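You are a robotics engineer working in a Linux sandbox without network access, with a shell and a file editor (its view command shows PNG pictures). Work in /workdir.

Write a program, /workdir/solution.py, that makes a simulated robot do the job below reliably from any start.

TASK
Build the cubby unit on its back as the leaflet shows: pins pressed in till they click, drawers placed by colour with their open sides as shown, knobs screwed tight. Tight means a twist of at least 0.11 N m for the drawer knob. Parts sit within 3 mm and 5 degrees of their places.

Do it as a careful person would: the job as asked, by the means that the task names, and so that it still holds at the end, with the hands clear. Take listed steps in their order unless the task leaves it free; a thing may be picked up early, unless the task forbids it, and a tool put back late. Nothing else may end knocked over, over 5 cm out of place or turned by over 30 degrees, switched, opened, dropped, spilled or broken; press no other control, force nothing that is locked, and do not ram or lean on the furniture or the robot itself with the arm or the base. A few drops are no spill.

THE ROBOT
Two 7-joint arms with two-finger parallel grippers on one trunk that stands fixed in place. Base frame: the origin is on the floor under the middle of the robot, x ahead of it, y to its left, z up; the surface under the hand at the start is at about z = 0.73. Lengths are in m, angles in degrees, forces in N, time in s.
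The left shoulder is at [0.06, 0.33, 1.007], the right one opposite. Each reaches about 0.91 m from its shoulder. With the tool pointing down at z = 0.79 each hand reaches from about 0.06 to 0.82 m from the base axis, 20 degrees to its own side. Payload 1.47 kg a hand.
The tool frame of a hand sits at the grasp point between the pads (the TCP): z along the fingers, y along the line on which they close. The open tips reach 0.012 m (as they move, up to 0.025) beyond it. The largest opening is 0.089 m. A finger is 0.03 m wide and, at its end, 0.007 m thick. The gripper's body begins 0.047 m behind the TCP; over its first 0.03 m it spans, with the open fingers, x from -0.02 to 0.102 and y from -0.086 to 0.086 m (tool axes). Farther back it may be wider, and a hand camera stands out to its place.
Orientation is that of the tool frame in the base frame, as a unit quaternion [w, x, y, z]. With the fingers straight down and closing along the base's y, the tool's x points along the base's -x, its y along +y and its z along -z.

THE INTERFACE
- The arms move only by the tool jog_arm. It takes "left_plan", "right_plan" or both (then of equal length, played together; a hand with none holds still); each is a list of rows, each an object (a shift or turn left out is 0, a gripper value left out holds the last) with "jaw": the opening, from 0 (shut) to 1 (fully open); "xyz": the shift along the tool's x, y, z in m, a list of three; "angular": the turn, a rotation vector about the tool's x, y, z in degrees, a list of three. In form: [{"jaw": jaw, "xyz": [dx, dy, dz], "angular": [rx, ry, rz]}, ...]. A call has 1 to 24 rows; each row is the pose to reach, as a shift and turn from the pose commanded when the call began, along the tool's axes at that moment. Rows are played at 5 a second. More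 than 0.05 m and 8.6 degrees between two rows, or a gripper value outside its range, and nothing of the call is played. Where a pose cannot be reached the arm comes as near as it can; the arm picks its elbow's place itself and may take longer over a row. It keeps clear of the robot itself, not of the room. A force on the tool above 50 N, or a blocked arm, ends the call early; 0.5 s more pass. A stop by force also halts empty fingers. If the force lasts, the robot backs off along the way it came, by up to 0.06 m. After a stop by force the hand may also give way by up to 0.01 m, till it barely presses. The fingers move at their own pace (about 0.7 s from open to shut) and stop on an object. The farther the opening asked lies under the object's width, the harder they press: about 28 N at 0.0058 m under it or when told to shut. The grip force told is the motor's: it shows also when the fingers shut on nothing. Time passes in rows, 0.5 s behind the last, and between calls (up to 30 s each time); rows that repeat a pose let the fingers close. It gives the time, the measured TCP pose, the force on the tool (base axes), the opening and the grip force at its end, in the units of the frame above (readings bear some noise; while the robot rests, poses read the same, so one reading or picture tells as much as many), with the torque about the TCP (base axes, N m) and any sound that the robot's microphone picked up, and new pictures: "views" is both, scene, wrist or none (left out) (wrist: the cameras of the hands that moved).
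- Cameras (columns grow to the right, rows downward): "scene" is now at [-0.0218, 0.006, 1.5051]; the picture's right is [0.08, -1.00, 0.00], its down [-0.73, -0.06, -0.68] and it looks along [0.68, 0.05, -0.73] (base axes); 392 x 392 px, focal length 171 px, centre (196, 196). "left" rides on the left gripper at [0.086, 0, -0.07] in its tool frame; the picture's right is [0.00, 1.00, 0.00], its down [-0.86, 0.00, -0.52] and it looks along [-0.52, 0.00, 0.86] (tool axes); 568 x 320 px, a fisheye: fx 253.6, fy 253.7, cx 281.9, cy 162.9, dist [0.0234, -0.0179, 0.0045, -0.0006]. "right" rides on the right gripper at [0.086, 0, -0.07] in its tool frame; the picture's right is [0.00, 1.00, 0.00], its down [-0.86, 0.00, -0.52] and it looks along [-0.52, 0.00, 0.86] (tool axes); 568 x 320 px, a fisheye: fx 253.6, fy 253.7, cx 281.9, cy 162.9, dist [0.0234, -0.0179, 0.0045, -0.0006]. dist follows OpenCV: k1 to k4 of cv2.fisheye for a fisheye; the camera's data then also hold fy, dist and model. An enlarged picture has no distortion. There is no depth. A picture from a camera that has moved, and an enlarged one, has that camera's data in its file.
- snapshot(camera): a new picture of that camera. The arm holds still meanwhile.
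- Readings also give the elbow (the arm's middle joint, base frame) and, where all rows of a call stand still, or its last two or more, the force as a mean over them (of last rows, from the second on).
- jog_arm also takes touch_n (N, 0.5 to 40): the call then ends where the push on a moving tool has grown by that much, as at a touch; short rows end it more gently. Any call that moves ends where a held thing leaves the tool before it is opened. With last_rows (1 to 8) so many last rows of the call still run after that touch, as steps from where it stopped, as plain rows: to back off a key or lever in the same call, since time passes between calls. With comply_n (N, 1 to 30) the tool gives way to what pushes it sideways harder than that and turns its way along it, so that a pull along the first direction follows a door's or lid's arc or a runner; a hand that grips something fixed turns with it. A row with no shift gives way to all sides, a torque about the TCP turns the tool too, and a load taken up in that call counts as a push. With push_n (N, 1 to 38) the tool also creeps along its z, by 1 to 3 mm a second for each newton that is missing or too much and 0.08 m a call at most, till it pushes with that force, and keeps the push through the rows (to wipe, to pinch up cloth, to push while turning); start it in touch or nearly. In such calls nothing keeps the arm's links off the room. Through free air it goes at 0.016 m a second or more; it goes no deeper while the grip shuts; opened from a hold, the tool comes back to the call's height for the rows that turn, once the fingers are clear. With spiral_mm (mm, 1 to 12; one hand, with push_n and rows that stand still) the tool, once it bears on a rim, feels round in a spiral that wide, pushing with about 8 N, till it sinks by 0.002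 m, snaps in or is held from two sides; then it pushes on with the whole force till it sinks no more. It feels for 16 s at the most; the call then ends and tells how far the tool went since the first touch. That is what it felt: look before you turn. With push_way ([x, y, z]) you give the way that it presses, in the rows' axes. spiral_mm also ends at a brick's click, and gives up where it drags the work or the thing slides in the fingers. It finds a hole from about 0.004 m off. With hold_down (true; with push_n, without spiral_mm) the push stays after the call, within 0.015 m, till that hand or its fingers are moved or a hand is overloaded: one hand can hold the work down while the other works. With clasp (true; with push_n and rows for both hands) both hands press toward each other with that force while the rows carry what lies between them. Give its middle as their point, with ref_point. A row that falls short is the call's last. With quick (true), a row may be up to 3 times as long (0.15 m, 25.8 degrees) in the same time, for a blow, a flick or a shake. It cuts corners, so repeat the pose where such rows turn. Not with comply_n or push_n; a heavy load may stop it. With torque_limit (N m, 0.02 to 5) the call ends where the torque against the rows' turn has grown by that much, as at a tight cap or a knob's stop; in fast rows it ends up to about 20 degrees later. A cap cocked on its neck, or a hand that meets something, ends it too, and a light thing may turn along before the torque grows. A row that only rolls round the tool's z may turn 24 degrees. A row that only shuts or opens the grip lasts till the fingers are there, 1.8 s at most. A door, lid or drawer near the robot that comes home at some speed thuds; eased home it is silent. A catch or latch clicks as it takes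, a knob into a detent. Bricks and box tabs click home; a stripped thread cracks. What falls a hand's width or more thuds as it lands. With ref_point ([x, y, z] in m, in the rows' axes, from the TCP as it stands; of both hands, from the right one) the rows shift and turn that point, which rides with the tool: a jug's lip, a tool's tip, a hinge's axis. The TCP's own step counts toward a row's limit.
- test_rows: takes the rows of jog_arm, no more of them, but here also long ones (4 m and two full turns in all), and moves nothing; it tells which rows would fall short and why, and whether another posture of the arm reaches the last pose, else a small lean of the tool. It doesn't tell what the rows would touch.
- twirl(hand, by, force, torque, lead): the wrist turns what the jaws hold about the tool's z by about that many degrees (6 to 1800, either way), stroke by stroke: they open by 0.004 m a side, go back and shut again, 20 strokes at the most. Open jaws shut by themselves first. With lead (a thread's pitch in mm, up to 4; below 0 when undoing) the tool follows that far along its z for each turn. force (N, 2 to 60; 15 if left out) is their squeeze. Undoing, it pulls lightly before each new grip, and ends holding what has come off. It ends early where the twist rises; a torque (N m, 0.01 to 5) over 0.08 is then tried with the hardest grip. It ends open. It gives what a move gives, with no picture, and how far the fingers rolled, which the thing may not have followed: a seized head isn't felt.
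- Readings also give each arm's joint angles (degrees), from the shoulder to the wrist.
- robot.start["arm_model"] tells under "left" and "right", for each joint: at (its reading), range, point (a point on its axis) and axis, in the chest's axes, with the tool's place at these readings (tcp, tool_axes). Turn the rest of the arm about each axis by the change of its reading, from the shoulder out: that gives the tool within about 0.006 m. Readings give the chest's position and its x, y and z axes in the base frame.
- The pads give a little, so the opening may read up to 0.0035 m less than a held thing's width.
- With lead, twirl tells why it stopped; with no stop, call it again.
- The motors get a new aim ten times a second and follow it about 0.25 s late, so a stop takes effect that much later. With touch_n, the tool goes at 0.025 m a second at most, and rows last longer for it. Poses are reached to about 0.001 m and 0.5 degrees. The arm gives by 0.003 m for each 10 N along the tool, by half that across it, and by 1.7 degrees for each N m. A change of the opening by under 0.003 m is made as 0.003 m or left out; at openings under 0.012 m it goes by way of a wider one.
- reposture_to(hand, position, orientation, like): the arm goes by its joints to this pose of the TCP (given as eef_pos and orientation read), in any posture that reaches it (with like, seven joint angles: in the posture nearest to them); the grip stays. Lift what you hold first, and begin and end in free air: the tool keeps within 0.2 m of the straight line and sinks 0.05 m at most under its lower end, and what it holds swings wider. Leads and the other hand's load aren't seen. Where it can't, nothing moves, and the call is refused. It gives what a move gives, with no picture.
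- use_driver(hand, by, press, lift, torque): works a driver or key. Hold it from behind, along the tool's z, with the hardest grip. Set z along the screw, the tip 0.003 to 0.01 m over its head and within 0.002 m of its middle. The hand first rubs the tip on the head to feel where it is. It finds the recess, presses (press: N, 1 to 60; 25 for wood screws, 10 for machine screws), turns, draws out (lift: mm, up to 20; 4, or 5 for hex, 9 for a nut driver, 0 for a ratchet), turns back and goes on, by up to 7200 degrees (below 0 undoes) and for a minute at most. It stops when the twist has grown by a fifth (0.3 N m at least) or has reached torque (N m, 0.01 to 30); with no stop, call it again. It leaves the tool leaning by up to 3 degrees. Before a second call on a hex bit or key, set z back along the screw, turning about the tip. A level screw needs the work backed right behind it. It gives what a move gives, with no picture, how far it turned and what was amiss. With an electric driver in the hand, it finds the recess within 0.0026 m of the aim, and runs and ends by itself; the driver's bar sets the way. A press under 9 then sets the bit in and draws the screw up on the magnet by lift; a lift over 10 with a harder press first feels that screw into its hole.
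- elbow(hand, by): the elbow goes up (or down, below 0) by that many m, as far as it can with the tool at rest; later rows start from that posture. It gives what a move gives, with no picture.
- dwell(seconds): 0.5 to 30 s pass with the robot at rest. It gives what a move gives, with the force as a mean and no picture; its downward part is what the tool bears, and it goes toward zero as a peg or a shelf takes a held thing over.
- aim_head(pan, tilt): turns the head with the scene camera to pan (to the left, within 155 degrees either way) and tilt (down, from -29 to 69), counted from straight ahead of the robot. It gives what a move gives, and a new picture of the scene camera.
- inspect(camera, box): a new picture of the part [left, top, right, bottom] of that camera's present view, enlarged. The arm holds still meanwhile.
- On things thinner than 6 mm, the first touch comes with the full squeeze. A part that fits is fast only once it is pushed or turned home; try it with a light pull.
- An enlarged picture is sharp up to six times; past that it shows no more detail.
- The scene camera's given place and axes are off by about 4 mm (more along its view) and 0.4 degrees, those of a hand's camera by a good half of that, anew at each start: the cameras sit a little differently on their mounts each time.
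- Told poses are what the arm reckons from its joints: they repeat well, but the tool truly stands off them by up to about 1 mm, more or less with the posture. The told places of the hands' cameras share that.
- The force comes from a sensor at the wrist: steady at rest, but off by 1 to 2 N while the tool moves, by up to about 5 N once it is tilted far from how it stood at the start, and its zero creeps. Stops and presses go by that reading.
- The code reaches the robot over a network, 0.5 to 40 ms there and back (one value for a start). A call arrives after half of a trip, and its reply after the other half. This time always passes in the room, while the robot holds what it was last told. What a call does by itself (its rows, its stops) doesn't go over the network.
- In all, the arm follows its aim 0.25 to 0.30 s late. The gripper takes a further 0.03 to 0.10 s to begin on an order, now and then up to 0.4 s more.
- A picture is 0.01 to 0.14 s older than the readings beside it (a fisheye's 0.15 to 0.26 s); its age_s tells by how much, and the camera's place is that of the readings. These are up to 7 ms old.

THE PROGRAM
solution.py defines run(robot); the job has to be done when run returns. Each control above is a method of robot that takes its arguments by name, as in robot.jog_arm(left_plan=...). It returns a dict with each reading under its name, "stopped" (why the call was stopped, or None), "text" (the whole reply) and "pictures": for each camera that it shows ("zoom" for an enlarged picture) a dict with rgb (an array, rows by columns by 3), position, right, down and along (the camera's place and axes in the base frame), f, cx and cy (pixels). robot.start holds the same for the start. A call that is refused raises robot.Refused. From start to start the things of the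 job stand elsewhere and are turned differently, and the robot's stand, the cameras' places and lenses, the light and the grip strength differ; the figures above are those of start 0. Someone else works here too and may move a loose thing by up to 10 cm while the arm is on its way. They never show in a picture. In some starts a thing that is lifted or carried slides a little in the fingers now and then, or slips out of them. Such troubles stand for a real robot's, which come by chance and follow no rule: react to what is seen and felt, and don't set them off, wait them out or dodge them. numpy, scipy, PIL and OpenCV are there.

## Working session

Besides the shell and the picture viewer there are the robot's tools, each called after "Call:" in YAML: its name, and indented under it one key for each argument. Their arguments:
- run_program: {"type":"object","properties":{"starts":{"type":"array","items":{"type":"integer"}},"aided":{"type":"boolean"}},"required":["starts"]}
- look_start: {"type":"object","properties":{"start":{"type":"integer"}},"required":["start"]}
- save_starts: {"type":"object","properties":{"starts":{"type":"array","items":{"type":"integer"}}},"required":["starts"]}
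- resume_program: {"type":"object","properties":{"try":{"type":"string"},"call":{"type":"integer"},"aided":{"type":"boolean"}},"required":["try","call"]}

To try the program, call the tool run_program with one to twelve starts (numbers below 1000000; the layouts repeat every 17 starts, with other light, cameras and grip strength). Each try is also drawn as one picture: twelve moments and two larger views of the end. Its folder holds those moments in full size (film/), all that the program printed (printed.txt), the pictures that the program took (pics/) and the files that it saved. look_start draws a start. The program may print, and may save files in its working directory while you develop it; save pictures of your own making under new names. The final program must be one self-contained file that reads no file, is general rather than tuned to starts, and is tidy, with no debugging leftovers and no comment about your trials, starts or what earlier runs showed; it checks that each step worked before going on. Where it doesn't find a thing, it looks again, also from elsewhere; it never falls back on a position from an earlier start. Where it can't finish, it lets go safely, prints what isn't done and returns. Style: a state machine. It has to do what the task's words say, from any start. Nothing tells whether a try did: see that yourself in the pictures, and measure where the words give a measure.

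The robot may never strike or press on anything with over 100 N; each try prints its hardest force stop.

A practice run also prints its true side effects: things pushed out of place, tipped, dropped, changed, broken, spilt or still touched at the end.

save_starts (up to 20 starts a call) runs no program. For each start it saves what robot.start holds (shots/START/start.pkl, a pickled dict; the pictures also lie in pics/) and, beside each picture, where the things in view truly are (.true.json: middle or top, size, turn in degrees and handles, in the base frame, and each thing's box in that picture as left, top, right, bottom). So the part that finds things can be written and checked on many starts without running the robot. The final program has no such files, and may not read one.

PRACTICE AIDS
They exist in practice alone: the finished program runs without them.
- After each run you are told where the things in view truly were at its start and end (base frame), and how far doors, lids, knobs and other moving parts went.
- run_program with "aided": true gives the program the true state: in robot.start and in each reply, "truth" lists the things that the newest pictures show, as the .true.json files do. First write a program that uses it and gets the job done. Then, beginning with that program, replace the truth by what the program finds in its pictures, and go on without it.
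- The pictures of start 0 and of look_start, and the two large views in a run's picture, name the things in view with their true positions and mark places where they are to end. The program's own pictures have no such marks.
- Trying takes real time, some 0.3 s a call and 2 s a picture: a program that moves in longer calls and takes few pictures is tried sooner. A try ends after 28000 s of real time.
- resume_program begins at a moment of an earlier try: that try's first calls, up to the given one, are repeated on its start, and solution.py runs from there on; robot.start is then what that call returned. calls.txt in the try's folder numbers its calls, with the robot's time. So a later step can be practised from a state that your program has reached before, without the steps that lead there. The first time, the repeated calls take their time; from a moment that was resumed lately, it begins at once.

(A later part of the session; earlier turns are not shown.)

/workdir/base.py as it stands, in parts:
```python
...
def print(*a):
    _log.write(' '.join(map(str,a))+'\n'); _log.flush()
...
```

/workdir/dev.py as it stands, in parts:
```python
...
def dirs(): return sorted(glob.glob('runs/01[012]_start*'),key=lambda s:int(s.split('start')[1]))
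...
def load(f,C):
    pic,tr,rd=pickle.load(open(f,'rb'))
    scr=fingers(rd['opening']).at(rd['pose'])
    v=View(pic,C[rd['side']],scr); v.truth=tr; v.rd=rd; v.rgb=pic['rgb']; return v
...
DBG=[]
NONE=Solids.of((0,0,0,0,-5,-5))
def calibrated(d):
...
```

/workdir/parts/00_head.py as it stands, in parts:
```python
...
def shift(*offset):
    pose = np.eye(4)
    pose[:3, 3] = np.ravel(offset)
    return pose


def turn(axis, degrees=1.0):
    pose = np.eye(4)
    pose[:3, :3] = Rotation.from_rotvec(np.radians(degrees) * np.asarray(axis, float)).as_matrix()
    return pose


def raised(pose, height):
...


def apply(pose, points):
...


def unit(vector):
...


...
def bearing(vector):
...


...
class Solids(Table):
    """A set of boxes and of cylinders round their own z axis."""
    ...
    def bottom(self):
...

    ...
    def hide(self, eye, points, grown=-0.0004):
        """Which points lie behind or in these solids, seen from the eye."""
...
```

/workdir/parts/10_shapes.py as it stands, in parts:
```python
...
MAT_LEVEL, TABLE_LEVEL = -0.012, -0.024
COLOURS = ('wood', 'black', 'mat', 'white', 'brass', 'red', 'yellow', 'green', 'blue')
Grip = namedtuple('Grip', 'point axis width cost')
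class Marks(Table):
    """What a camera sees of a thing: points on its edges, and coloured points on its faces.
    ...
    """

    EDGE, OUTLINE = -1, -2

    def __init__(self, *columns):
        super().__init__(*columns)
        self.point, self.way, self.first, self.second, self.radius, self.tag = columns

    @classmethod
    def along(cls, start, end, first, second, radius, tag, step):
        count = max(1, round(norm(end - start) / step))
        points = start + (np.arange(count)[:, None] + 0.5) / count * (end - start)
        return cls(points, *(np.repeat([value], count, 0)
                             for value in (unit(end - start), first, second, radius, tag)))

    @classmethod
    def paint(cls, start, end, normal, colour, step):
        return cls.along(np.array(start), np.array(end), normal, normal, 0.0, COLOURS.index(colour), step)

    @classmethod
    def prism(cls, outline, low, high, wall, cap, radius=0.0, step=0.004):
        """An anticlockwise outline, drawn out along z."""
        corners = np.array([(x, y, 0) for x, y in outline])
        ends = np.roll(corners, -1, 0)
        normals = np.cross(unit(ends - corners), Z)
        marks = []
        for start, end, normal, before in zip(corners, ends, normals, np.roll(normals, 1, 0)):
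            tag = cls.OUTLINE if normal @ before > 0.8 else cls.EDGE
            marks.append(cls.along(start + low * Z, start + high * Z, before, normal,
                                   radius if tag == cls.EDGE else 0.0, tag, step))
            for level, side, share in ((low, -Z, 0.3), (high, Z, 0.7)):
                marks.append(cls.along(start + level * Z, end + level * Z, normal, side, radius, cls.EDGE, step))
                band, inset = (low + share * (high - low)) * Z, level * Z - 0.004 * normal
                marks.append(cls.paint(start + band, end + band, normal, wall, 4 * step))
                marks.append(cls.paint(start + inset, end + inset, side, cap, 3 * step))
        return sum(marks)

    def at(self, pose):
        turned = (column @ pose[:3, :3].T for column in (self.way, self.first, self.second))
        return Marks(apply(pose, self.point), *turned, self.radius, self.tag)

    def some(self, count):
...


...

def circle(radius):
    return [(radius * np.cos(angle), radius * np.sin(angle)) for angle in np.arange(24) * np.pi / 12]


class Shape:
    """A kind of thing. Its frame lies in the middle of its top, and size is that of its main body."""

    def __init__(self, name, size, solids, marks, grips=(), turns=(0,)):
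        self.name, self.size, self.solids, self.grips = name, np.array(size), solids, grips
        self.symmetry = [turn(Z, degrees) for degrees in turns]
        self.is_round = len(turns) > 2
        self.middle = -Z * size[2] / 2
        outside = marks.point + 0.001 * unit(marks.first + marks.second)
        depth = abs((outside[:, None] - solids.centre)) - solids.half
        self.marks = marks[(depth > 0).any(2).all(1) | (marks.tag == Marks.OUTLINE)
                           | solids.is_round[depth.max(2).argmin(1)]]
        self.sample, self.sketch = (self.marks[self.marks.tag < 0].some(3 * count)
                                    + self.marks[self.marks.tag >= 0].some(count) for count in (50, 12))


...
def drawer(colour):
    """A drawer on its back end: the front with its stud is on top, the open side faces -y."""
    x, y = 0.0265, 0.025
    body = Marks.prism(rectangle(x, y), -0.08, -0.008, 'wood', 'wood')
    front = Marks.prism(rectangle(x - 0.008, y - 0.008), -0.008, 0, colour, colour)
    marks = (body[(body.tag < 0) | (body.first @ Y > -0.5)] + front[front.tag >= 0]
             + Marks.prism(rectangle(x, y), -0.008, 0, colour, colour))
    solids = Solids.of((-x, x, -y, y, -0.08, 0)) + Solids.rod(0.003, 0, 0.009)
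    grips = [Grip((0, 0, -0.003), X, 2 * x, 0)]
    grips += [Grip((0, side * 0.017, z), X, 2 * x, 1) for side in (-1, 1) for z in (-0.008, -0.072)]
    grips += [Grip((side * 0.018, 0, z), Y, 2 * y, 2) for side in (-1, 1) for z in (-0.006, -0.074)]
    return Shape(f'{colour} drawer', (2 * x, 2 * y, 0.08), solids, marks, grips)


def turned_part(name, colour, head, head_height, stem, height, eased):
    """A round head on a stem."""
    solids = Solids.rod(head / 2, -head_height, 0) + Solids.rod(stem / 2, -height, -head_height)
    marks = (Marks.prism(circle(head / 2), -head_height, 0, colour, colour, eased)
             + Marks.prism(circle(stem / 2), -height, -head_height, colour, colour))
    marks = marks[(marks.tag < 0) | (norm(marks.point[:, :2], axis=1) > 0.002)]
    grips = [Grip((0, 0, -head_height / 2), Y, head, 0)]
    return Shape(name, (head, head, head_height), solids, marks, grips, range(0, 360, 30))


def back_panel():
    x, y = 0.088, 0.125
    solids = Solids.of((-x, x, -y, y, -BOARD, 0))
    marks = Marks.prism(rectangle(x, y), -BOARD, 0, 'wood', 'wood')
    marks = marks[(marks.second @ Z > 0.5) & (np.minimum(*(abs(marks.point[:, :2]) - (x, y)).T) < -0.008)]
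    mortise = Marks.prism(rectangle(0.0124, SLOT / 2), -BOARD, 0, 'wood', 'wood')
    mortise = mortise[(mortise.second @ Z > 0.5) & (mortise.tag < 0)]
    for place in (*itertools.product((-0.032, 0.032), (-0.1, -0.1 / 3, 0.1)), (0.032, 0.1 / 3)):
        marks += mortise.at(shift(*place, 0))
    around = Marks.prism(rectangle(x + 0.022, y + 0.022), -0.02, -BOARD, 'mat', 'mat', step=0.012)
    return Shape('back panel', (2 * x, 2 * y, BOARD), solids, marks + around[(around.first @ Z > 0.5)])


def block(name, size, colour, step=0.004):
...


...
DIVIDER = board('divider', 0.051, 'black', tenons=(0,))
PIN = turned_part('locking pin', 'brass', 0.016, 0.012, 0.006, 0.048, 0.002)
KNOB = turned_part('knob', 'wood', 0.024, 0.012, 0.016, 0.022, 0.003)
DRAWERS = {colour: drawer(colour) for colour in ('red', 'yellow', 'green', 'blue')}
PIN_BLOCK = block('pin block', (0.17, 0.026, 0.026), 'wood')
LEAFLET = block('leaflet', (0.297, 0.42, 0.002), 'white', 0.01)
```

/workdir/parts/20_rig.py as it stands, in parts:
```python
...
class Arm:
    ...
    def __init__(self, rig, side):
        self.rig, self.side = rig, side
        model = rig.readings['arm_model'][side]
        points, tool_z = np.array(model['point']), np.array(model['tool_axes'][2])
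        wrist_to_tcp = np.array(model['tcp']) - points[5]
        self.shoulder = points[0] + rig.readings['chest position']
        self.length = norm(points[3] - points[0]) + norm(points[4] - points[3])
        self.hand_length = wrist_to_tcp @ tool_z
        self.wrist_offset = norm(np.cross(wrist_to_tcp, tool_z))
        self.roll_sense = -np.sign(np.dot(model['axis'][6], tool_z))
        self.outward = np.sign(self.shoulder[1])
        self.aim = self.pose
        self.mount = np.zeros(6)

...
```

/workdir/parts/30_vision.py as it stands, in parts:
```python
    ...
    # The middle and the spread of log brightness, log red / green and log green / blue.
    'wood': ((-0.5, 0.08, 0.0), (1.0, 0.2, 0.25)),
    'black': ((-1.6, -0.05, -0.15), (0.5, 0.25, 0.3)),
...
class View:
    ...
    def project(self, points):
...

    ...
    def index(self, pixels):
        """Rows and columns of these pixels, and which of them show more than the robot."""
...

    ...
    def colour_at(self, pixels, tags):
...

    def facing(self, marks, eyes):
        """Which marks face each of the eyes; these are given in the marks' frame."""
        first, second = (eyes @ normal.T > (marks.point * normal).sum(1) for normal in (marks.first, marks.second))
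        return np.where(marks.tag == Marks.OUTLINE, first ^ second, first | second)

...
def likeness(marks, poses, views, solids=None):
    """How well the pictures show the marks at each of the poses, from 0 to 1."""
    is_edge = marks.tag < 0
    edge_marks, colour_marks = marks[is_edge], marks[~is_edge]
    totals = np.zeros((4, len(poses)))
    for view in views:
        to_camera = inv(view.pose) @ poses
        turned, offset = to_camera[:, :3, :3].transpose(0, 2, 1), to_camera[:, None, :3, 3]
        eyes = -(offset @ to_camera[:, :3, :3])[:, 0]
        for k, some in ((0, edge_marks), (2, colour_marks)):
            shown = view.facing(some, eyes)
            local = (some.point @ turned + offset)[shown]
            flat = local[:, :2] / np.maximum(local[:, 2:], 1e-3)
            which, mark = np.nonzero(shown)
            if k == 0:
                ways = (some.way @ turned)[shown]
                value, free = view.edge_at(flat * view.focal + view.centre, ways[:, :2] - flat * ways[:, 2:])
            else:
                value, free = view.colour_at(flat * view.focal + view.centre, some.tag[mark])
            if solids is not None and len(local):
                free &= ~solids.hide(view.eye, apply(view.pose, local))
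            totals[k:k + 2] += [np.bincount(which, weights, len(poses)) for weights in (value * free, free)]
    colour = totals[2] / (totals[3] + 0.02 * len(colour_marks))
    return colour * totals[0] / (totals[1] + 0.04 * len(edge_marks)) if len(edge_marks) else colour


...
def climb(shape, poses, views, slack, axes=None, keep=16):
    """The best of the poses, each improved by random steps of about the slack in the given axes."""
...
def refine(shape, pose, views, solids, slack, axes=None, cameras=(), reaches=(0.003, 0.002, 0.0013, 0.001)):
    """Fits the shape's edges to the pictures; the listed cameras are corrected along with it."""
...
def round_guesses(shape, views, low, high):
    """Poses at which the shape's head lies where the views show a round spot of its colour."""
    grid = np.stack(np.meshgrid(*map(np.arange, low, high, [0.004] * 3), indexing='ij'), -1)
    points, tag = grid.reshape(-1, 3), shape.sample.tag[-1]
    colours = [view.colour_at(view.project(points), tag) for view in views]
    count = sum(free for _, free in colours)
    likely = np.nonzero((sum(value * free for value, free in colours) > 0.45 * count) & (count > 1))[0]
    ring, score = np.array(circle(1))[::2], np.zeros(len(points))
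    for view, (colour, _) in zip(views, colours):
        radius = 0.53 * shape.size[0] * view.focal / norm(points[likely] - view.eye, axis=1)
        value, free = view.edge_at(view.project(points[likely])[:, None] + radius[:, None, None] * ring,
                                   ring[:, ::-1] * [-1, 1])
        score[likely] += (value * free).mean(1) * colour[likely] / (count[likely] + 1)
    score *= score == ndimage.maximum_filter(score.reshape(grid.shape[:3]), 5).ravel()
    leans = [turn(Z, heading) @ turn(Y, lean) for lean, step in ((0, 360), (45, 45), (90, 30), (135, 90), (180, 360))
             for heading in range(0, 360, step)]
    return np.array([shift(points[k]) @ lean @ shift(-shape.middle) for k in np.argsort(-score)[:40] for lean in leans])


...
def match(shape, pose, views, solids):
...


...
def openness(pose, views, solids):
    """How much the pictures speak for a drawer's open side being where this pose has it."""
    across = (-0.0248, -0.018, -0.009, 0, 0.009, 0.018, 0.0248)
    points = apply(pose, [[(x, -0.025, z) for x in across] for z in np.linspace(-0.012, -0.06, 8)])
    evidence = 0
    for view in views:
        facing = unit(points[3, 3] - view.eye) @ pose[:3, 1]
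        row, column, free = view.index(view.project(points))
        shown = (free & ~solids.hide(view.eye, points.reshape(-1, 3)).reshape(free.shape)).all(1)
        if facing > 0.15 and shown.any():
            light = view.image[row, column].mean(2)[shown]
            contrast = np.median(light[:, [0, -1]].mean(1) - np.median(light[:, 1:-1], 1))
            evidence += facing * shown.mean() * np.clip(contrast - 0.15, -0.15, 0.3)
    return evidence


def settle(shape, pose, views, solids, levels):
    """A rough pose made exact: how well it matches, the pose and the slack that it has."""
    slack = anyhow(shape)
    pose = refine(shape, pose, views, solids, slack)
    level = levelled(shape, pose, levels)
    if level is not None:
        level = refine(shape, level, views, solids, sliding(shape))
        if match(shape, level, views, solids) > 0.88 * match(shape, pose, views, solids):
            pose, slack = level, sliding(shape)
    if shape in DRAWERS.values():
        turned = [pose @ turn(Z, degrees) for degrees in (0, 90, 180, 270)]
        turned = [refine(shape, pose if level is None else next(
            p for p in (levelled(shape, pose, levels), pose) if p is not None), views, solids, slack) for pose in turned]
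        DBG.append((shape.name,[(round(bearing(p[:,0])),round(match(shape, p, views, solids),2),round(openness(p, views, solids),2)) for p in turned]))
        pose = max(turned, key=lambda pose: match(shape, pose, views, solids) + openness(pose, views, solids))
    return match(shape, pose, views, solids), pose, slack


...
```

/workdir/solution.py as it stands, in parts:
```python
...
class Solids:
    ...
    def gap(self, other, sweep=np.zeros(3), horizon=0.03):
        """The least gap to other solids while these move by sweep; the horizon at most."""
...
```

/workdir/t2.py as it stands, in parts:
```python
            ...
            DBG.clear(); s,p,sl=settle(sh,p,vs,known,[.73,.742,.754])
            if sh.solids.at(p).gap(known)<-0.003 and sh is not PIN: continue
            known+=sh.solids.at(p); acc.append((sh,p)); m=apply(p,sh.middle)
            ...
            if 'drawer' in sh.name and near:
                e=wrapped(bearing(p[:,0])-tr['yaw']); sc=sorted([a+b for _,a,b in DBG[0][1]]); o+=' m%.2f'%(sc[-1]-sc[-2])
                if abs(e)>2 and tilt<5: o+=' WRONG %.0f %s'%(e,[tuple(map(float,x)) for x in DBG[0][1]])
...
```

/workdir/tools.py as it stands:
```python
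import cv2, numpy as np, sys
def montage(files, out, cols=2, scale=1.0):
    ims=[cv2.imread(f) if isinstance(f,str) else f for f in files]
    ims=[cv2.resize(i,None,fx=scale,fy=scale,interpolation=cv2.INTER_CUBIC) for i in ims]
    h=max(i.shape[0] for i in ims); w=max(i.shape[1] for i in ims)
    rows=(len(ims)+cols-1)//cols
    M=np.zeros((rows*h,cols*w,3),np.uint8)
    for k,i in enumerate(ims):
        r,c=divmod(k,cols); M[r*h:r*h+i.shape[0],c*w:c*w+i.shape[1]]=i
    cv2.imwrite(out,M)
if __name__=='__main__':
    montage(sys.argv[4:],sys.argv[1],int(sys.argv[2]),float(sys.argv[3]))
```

View /workdir/tmp/a.png

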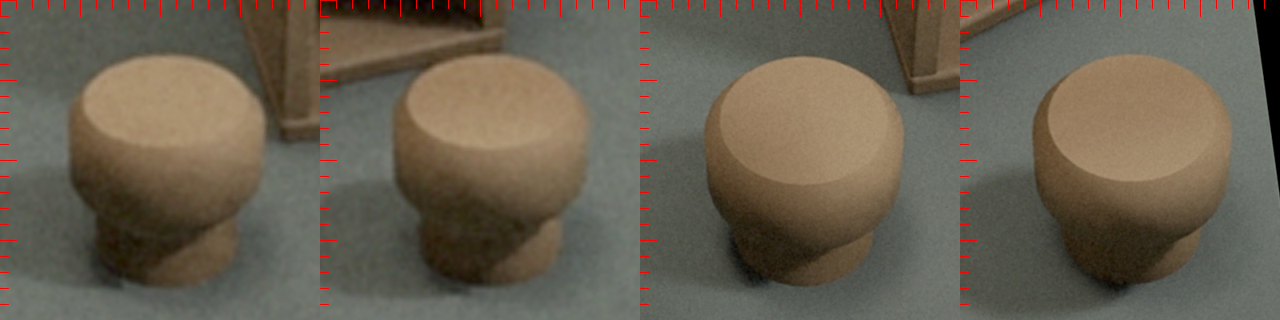

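```bash
cd /workdir; python3 - <<'E'
s=open('parts/10_shapes.py').read()
s=s.replace('''            tag = cls.OUTLINE if normal @ before > 0.8 else cls.EDGE
            marks.append(cls.along(start + low * Z, start + high * Z, before, normal,
                                   radius if tag == cls.EDGE else 0.0, tag, step))
''','''            marks.append(cls.along(start + low * Z, start + high * Z, before, normal, radius, cls.EDGE, step))
''')
s=s.replace('''    def at(self, pose):
        turned''','''    @classmethod
    def lathe(cls, profile, colour):
        """A profile of radii and heights, from the top down, turned round z."""
        points = np.array([(radius, 0, z) for radius, z in profile])
        normals = np.cross(unit(np.diff(points, axis=0)), Y)
        marks = []
        for k, (start, end, normal) in enumerate(zip(points, points[1:], normals)):
            if k and np.cross(normals[k - 1], normal) @ Y > 0:
                tag = cls.EDGE if max(abs(normals[k - 1:k + 1, 2])) > 0.99 else cls.OUTLINE
                marks.append(cls.along(start - 1e-5 * Y, start + 1e-5 * Y, normals[k - 1], normal, 0.0, tag, 1))
            if abs(start[2] - end[2]) > 0.004:
                marks.append(cls.along(start, end, *(apply(turn(Z, side), normal) for side in (-7.5, 7.5)),
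                                       0.0, cls.OUTLINE, 0.002))
            if norm(end - start) > 0.005:
                marks.append(cls.paint(start, end, normal, colour, 0.015))
        return sum(sum(marks).at(turn(Z, degrees)) for degrees in range(0, 360, 15))

    def at(self, pose):
        turned''')
a=s.index('def circle('); b=s.index('class Shape')
s=s[:a]+s[b:]
a=s.index('def turned_part('); b=s.index('def back_panel')
s=s[:a]+'''def turned_part(name, colour, head, stem, profile):
    """A round head of 12 mm height on a stem; the profile is in mm."""
    profile = np.array([(0, 0), *profile, (0, profile[-1][1])]) / 1000
    solids = Solids.rod(head / 2, -0.012, 0) + Solids.rod(stem / 2, profile[-1, 1], -0.012)
    grips = [Grip((0, 0, -0.006), Y, head, 0)]
    return Shape(name, (head, head, 0.012), solids, Marks.lathe(profile, colour), grips, range(0, 360, 30))


'''+s[b:]
s=s.replace("PIN = turned_part('locking pin', 'brass', 0.016, 0.012, 0.006, 0.048, 0.002)","PIN = turned_part('locking pin', 'brass', 0.016, 0.006,\n                  [(6.5, 0), (8, -1.5), (8, -10.5), (6.5, -12), (3, -12), (3, -45), (2, -48)])")
s=s.replace("KNOB = turned_part('knob', 'wood', 0.024, 0.012, 0.016, 0.022, 0.003)","KNOB = turned_part('knob', 'beech', 0.024, 0.018, [(9.9, 0), (12, -3), (12, -9), (9, -14), (9, -22)])")
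s=s.replace("COLOURS = ('wood', ","COLOURS = ('wood', 'beech', ").replace("PIN_BLOCK = block('pin block', (0.17, 0.026, 0.026), 'wood')","PIN_BLOCK = block('block', (0.17, 0.026, 0.026), 'beech')").replace("-0.08, -0.008, 'wood', 'wood')","-0.08, -0.008, 'beech', 'beech')")
a=s.index("        outside = marks.point"); b=s.index("        self.sample, self.sketch")
s=s[:a]+"        self.marks = marks\n"+s[b:]
s=s.replace('''self.sample, self.sketch = (self.marks[self.marks.tag < 0].some(3 * count)
                                    + self.marks[self.marks.tag >= 0].some(count) for count in (50, 12))''','''self.sample, self.sketch = (marks[marks.tag < 0].some(count * (8 if self.is_round else 3))
                                    + marks[marks.tag >= 0].some(count) for count in (48, 16))''')
open('parts/10_shapes.py','w').write(s)
s=open('parts/30_vision.py').read()
a=s.index("    'wood': (("); b=s.index("}\nTONES")
s=s[:a]+'''    'wood': ((-0.45, 0.0, 0.0), (1.0, 0.11, 0.13)),
    'beech': ((-0.5, 0.09, 0.08), (0.9, 0.1, 0.14)),
    'black': ((-1.2, -0.05, -0.05), (0.9, 0.14, 0.14)),
    'mat': ((-0.6, -0.24, -0.22), (0.8, 0.1, 0.13)),
    'white': ((0.1, -0.13, -0.22), (0.5, 0.11, 0.13)),
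    'brass': ((-0.55, 0.05, 0.55), (0.9, 0.14, 0.28)),
    'red': ((-0.6, 0.6, -0.13), (0.9, 0.3, 0.17)),
    'yellow': ((-0.25, 0.02, 0.55), (0.8, 0.13, 0.42)),
    'green': ((-0.5, -0.56, 0.2), (0.9, 0.25, 0.17)),
    'blue': ((-0.45, -0.42, -0.58), (0.9, 0.25, 0.22)),
'''+s[b:]
s=s.replace('''        first, second = (eyes @ normal.T > (marks.point * normal).sum(1) for normal in (marks.first, marks.second))
''','''        least = np.where(marks.tag < 0, 0, 0.3) * norm(eyes - marks.point[0], axis=-1, keepdims=True)
        first, second = (eyes @ normal.T - (marks.point * normal).sum(1) > least
                         for normal in (marks.first, marks.second))
''')
s=s.replace("ring, score = np.array(circle(1))[::2], np.zeros(len(points))","ring, score = np.array([turn(Z, degrees)[:2, 0] for degrees in range(0, 360, 30)]), np.zeros(len(points))")
a=s.index("    across = (-0.0248"); b=s.index("def settle")
s=s[:a]+'''    points = apply(pose, [[(x, -0.025, z) for x in np.linspace(-0.0245, 0.0245, 21)]
                          for z in np.linspace(-0.012, -0.055, 9)])
    evidence = 0
    for view in views:
        facing = unit(points[4, 10] - view.eye) @ pose[:3, 1]
        row, column, free = view.index(view.project(points))
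        shown = (free & ~solids.hide(view.eye, points.reshape(-1, 3), 0.001).reshape(free.shape)).all(1)
        if facing > 0.15 and shown.any():
            light = view.image[row, column].mean(2)[shown]
            contrast = np.median(light.max(1) - light[:, 1:-1].min(1))
            evidence += facing * shown.mean() * np.clip(contrast - 0.24, -0.15, 0.25)
    return evidence


'''+s[b:]
a=s.index("    if shape in DRAWERS.values():"); b=s.index("    return match(shape, pose, views, solids), pose, slack")
s=s[:a]+'''    if shape in DRAWERS.values():
        across = pose @ turn(Z, 90)
        if level is pose:
            across = raised(across, shape.solids.at(pose).bottom() - shape.solids.at(across).bottom())
        pose = max(pose, refine(shape, across, views, solids, slack), key=lambda p: match(shape, p, views, solids))
        DBG.append((shape.name,[(round(bearing(p[:,0])),round(match(shape, p, views, solids),2),round(openness(p, views, solids),2)) for p in (pose,pose@turn(Z,180))]))
        pose = max(pose, pose @ turn(Z, 180), key=lambda p: openness(p, views, solids))
'''+s[b:]
open('parts/30_vision.py','w').write(s)
s=open('t2.py').read()
s=s.replace("sc=sorted([a+b for _,a,b in DBG[0][1]])","sc=sorted([b for _,a,b in DBG[0][1]])").replace("if sh.solids.at(p).gap(known)<-0.003 and sh is not PIN: continue","if s<.2 or sh.solids.at(p).gap(known)<-0.003 and sh is not PIN: continue")
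open('t2.py','w').write(s)
E
(OMP_NUM_THREADS=1 python3 t2.py R 0 1 2 3 4 5 6 7 8 > tmp/o1 &  OMP_NUM_THREADS=1 python3 t2.py R 9 10 11 12 13 14 15 16 > tmp/o2; wait); cat tmp/o1 tmp/o2
```

```text
Traceback (most recent call last):
  File "/workdir/t2.py", line 9, in <module>
    found=sorted(((match(sh,p,vs,known),sh,p) for sh,p in guesses(shapes,vs,kit+lo,kit+hi)),key=lambda f:-f[0]); acc=[]
  File "/workdir/t2.py", line 9, in <genexpr>
    found=sorted(((match(sh,p,vs,known),sh,p) for sh,p in guesses(shapes,vs,kit+lo,kit+hi)),key=lambda f:-f[0]); acc=[]
                                                          ~~~~~~~^^^^^^^^^^^^^^^^^^^^^^^^^
  File "30_vision", line 393, in guesses
  File "30_vision", line 195, in climb
  File "30_vision", line 167, in likeness
  File "30_vision", line 114, in facing
IndexError: index 0 is out of bounds for axis 0 with size 0
Traceback (most recent call last):
  File "/workdir/t2.py", line 9, in <module>
    found=sorted(((match(sh,p,vs,known),sh,p) for sh,p in guesses(shapes,vs,kit+lo,kit+hi)),key=lambda f:-f[0]); acc=[]
  File "/workdir/t2.py", line 9, in <genexpr>
    found=sorted(((match(sh,p,vs,known),sh,p) for sh,p in guesses(shapes,vs,kit+lo,kit+hi)),key=lambda f:-f[0]); acc=[]
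                                                          ~~~~~~~^^^^^^^^^^^^^^^^^^^^^^^^^
  File "30_vision", line 393, in guesses
  File "30_vision", line 195, in climb
  File "30_vision", line 167, in likeness
  File "30_vision", line 114, in facing
IndexError: index 0 is out of bounds for axis 0 with size 0
```

```bash
cd /workdir; sed -i 's/norm(eyes - marks.point\[0\], axis=-1, keepdims=True)/norm(eyes - marks.point[:1].sum(0), axis=-1, keepdims=True)/' parts/30_vision.py
(OMP_NUM_THREADS=1 python3 t2.py R 0 1 2 3 4 5 6 7 8 > tmp/o1 &  OMP_NUM_THREADS=1 python3 t2.py R 9 10 11 12 13 14 15 16 > tmp/o2; wait); cat tmp/o1 tmp/o2
```

```text
0 5 blue 0.60 m0.01 WRONG 180 [(92.0, 0.6, 0.0), (-88.0, 0.6, 0.01)]|green 0.61 m0.12|knob 0.25 tilt 83 z5|knob 0.45|knob 0.48|knob 0.51|knob 0.51|pin 0.20 tilt 85 z43|pin 0.33 tilt 40 z33 off[ 1.  4. 21.]|pin 0.34|pin 0.40|pin 0.47|yellow 0.61 m0.14
1 5 block 0.29 tilt 84 z76|blue 0.59 m0.09|green 0.57 m0.00|knob 0.25 tilt 5 z79 off[ 6. 11. 80.]|knob 0.48|knob 0.49|knob 0.49|knob 0.50|pin 0.34|pin 0.39 tilt 35 z22 off[ 9.  0. 13.]|pin 0.47|red 0.59 m0.07|yellow 0.61 m0.13
2 5 blue 0.65 m0.07|green 0.68 m0.06|knob 0.51|knob 0.55|knob 0.55|knob 0.57|pin 0.21 tilt 3 z49 off[  5. -17.  37.]|pin 0.39|pin 0.42|pin 0.43|pin 0.46|red 0.61 m0.11|yellow 0.54 m0.19
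3 5 block 0.21 tilt 96 z78|blue 0.64 m0.17|green 0.61 m0.12|knob 0.29 tilt 8 z70|knob 0.35 tilt 82 z-10|knob 0.37 tilt 98 z8|knob 0.48|knob 0.51|knob 0.52|knob 0.53|pin 0.44|pin 0.46|red 0.57 m0.02|yellow 0.65 m0.13
4 5 block 0.28 tilt 98 z71|blue 0.56 m0.14|green 0.55 m0.03|knob 0.42|knob 0.48|knob 0.48|knob 0.49|pin 0.21 tilt 10 z92|pin 0.40|pin 0.42|pin 0.44|pin 0.45|red 0.50 m0.08|yellow 0.61 m0.11
5 5 block 0.22 tilt 92 z76 off[ 3.  0. 60.]|green 0.59 m0.15|knob 0.22 tilt 87 z-13|knob 0.31 tilt 98 z10|knob 0.49|knob 0.50|knob 0.52|knob 0.54|pin 0.24|pin 0.30|pin 0.41|pin 0.41|red 0.56 m0.01|yellow 0.57 m0.13
6 6 blue 0.62 m0.05|green 0.62 m0.02|knob 0.28 tilt 89 z7|knob 0.28 tilt 90 z7|knob 0.48|knob 0.50|knob 0.51|knob 0.52|pin 0.29|pin 0.29|pin 0.44|pin 0.44|red 0.55 m0.10|yellow 0.61 m0.12
7 5 blue 0.63 m0.01|green 0.62 m0.14|knob 0.21 tilt 92 z6|knob 0.45 tilt 49 z4|knob 0.52|knob 0.53|knob 0.53|pin 0.22 tilt 53 z52|pin 0.25 off[ 3. -9. 30.]|pin 0.47|pin 0.47 tilt 68 z-3 off[16. -1.  6.]|pin 0.50|red 0.57 m0.11|yellow 0.63 m0.14
8 5 block 0.22 tilt 88 z75|blue 0.66 m0.02|green 0.58 m0.23|knob 0.22 tilt 94 z11|knob 0.53|knob 0.53|knob 0.54|knob 0.54|pin 0.21 off[ 2. -8. 30.]|pin 0.29|pin 0.35|pin 0.46|red 0.50 tilt 90 z3 off[-6.  1.  1.] m0.06|yellow 0.56 m0.14
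9 5 blue 0.58 m0.10|green 0.57 m0.14|knob 0.42|knob 0.49|knob 0.51|knob 0.52|pin 0.30|pin 0.40|pin 0.41|pin 0.42|red 0.48 m0.12|yellow 0.55 m0.04
10 5 blue 0.60 m0.13|green 0.64 m0.16|knob 0.49|knob 0.50|knob 0.51|pin 0.42|pin 0.44|pin 0.46|red 0.52 m0.06|yellow 0.63 m0.07
11 6 blue 0.55 m0.09|green 0.59 m0.10|knob 0.22 tilt 22 z65 off[-4. 12. 66.]|knob 0.23 tilt 4 z64|knob 0.24 tilt 102 z-17|knob 0.25 tilt 134 z52|knob 0.25 tilt 97 z2|knob 0.30 tilt 100 z7|knob 0.49|knob 0.50|knob 0.51|knob 0.52|pin 0.30|pin 0.31|pin 0.32|pin 0.34|pin 0.36 tilt 12 z33|yellow 0.62 m0.10
12 6 blue 0.61 m0.16|green 0.56 m0.12|knob 0.23 tilt 15 z88|knob 0.51|knob 0.52|knob 0.53|knob 0.53|pin 0.21 tilt 8 z94|pin 0.35|pin 0.45|pin 0.46|pin 0.49|pin 0.50|red 0.55 m0.14|yellow 0.65 m0.12
13 6 blue 0.62 m0.03|green 0.62 m0.16|knob 0.50|knob 0.51|knob 0.52|knob 0.54|pin 0.40|pin 0.44|pin 0.47|pin 0.50|red 0.52 m0.08|yellow 0.62 m0.12
14 8 block 0.53 tilt 180 z1|blue 0.62 m0.05|green 0.61 m0.31|knob 0.50|knob 0.50|knob 0.53|knob 0.55|pin 0.39|pin 0.39|pin 0.47|pin 0.48|red 0.45 tilt 90 z2 off[-3.  2.  1.] m0.01|yellow 0.63 m0.31
15 8 block 0.58 tilt 180 z1|blue 0.67 m0.15|green 0.61 m0.13|knob 0.50|knob 0.51|knob 0.51|knob 0.51|pin 0.42|pin 0.44|pin 0.50|pin 0.51|red 0.60 m0.20|yellow 0.55 m0.23
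16 8 block 0.56 tilt 180 z1|blue 0.71 m0.11|green 0.67 m0.29|knob 0.53|knob 0.54|knob 0.54|knob 0.56|pin 0.34|pin 0.44|pin 0.48|pin 0.49|red 0.58 m0.11|yellow 0.60 m0.09
```

```bash
cd /workdir
cat > t5.py <<'E'
from dev import *
L=[]
for k in (14,15,16):
    d=dirs()[k]; C,u,vs=calibrated(d); v=load(d+'/sc3.pkl',C)
    t=time.time()
    poses=np.array([u@shift(x,y,TABLE_LEVEL+0.003)@turn(Z,a)@turn(Y,-60)@shift(0.1485,0,0) for x in np.arange(.14,.26,.012) for y in np.arange(-.12,.12,.012) for a in range(-21,22,3)])
    sl=np.array([.006,.006,1e-5,1e-3,1e-3,1.5])
    p=climb(LEAFLET,poses,[v],sl)[0]; p=refine(LEAFLET,p,[v],NONE,sl,reaches=(.008,.005,.003,.002))
    print(time.time()-t,match(LEAFLET,p,[v],NONE),(inv(u)@p@shift(-.1485,0,0))[:3,3],bearing(p[:,0]))
    g=apply(p,np.stack(np.broadcast_arrays(np.arange(-50,-150,-.5)[:,None]*1e-3,np.arange(0,-200,-.5)[None]*1e-3,0),-1))
    L.append(cv2.remap(v.rgb,v.project(g).astype(np.float32),None,cv2.INTER_LINEAR)[...,::-1].copy())
    for c in ('red','yellow','green','blue'):
        val,_=v.colour_at(v.project(g),COLOURS.index(c)); m=ndimage.uniform_filter(val,30); r,cc=np.unravel_index(m.argmax(),m.shape); print(' ',c,-50-r/2,-cc/2,m.max().round(2))
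    v=load(d+'/sc0.pkl',C); tt=v.tones-v.camera.wood
    print(' mat',[tt[tuple(v.project(apply(u,np.array(q)))[::-1].astype(int))] for q in[(0.12,0.05,-.012),(-.11,-.1,-.012)]],'white',tt[20,200])
v=vs[1]; g=apply(u,np.stack(np.broadcast_arrays(np.arange(120,-120,-1)[:,None]*1e-3,np.arange(160,-160,-1)[None]*1e-3,-0.002),-1))
L.append(cv2.remap(v.rgb,v.project(g).astype(np.float32),None,cv2.INTER_LINEAR)[...,::-1].copy())
montage(L,'tmp/a.png',4,1)
s=pickle.load(open('shots/0/start.pkl','rb')); print(s['arm_model']['left']['range'],s['arm_model']['right']['range']); print([ (k,v) for k,v in s.items() if 'allow' in k]); print({k:v for k,v in s['pictures']['left'].items() if k!='rgb'})
E
python3 t5.py
```

```text
0.17102813720703125 0.5990555877203674 [ 0.2  -0.01 -0.02] 7.193593402517167
  red -90.5 -75.5 0.93
  yellow -91.5 -103.0 0.93
  green -115.5 -127.0 0.73
  blue -90.5 -127.5 0.7
 mat [array([-0.37, -0.17, -0.15]), array([-0.03, -0.01, -0.03])] white [ 0.11 -0.09 -0.2 ]
0.1587378978729248 0.5891801654866927 [ 0.17  0.08 -0.02] -2.3439480023841104
  red -91.0 -75.0 0.9
  yellow -93.5 -104.0 0.88
  green -116.0 -126.5 0.74
  blue -91.0 -126.5 0.68
 mat [array([-0.36, -0.17, -0.13]), array([-0.05, -0.  ,  0.01])] white [ 0.08 -0.08 -0.19]
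0.15989398956298828 0.6116224728235184 [ 0.2   0.12 -0.02] -9.28668747203818
  red -91.0 -74.0 0.9
  yellow -94.0 -104.5 0.84
  green -116.0 -126.5 0.68
  blue -91.0 -126.5 0.62
 mat [array([-0.36, -0.15, -0.14]), array([-0.02, -0.01, -0.01])] white [ 0.05 -0.07 -0.18]
[[-175.0, 175.0], [-116.0, 118.0], [-175.0, 175.0], [-3.0, 181.0], [-175.0, 175.0], [-95.0, 178.0], [-175.0, 175.0]] [[-175.0, 175.0], [-116.0, 118.0], [-175.0, 175.0], [-3.0, 181.0], [-175.0, 175.0], [-95.0, 178.0], [-175.0, 175.0]]
[]
{'position': array([0.36, 0.13, 1.09]), 'right': array([ 0.,  1., -0.]), 'down': array([ 0.86, -0.  ,  0.52]), 'along': array([ 0.52, -0.  , -0.86]), 'f': 253.6, 'cx': 281.9, 'cy': 162.9, 'fy': 253.7, 'dist': array([ 0.02, -0.02,  0.  , -0.  ]), 'model': 'fisheye', 'age_s': 0.208}
```

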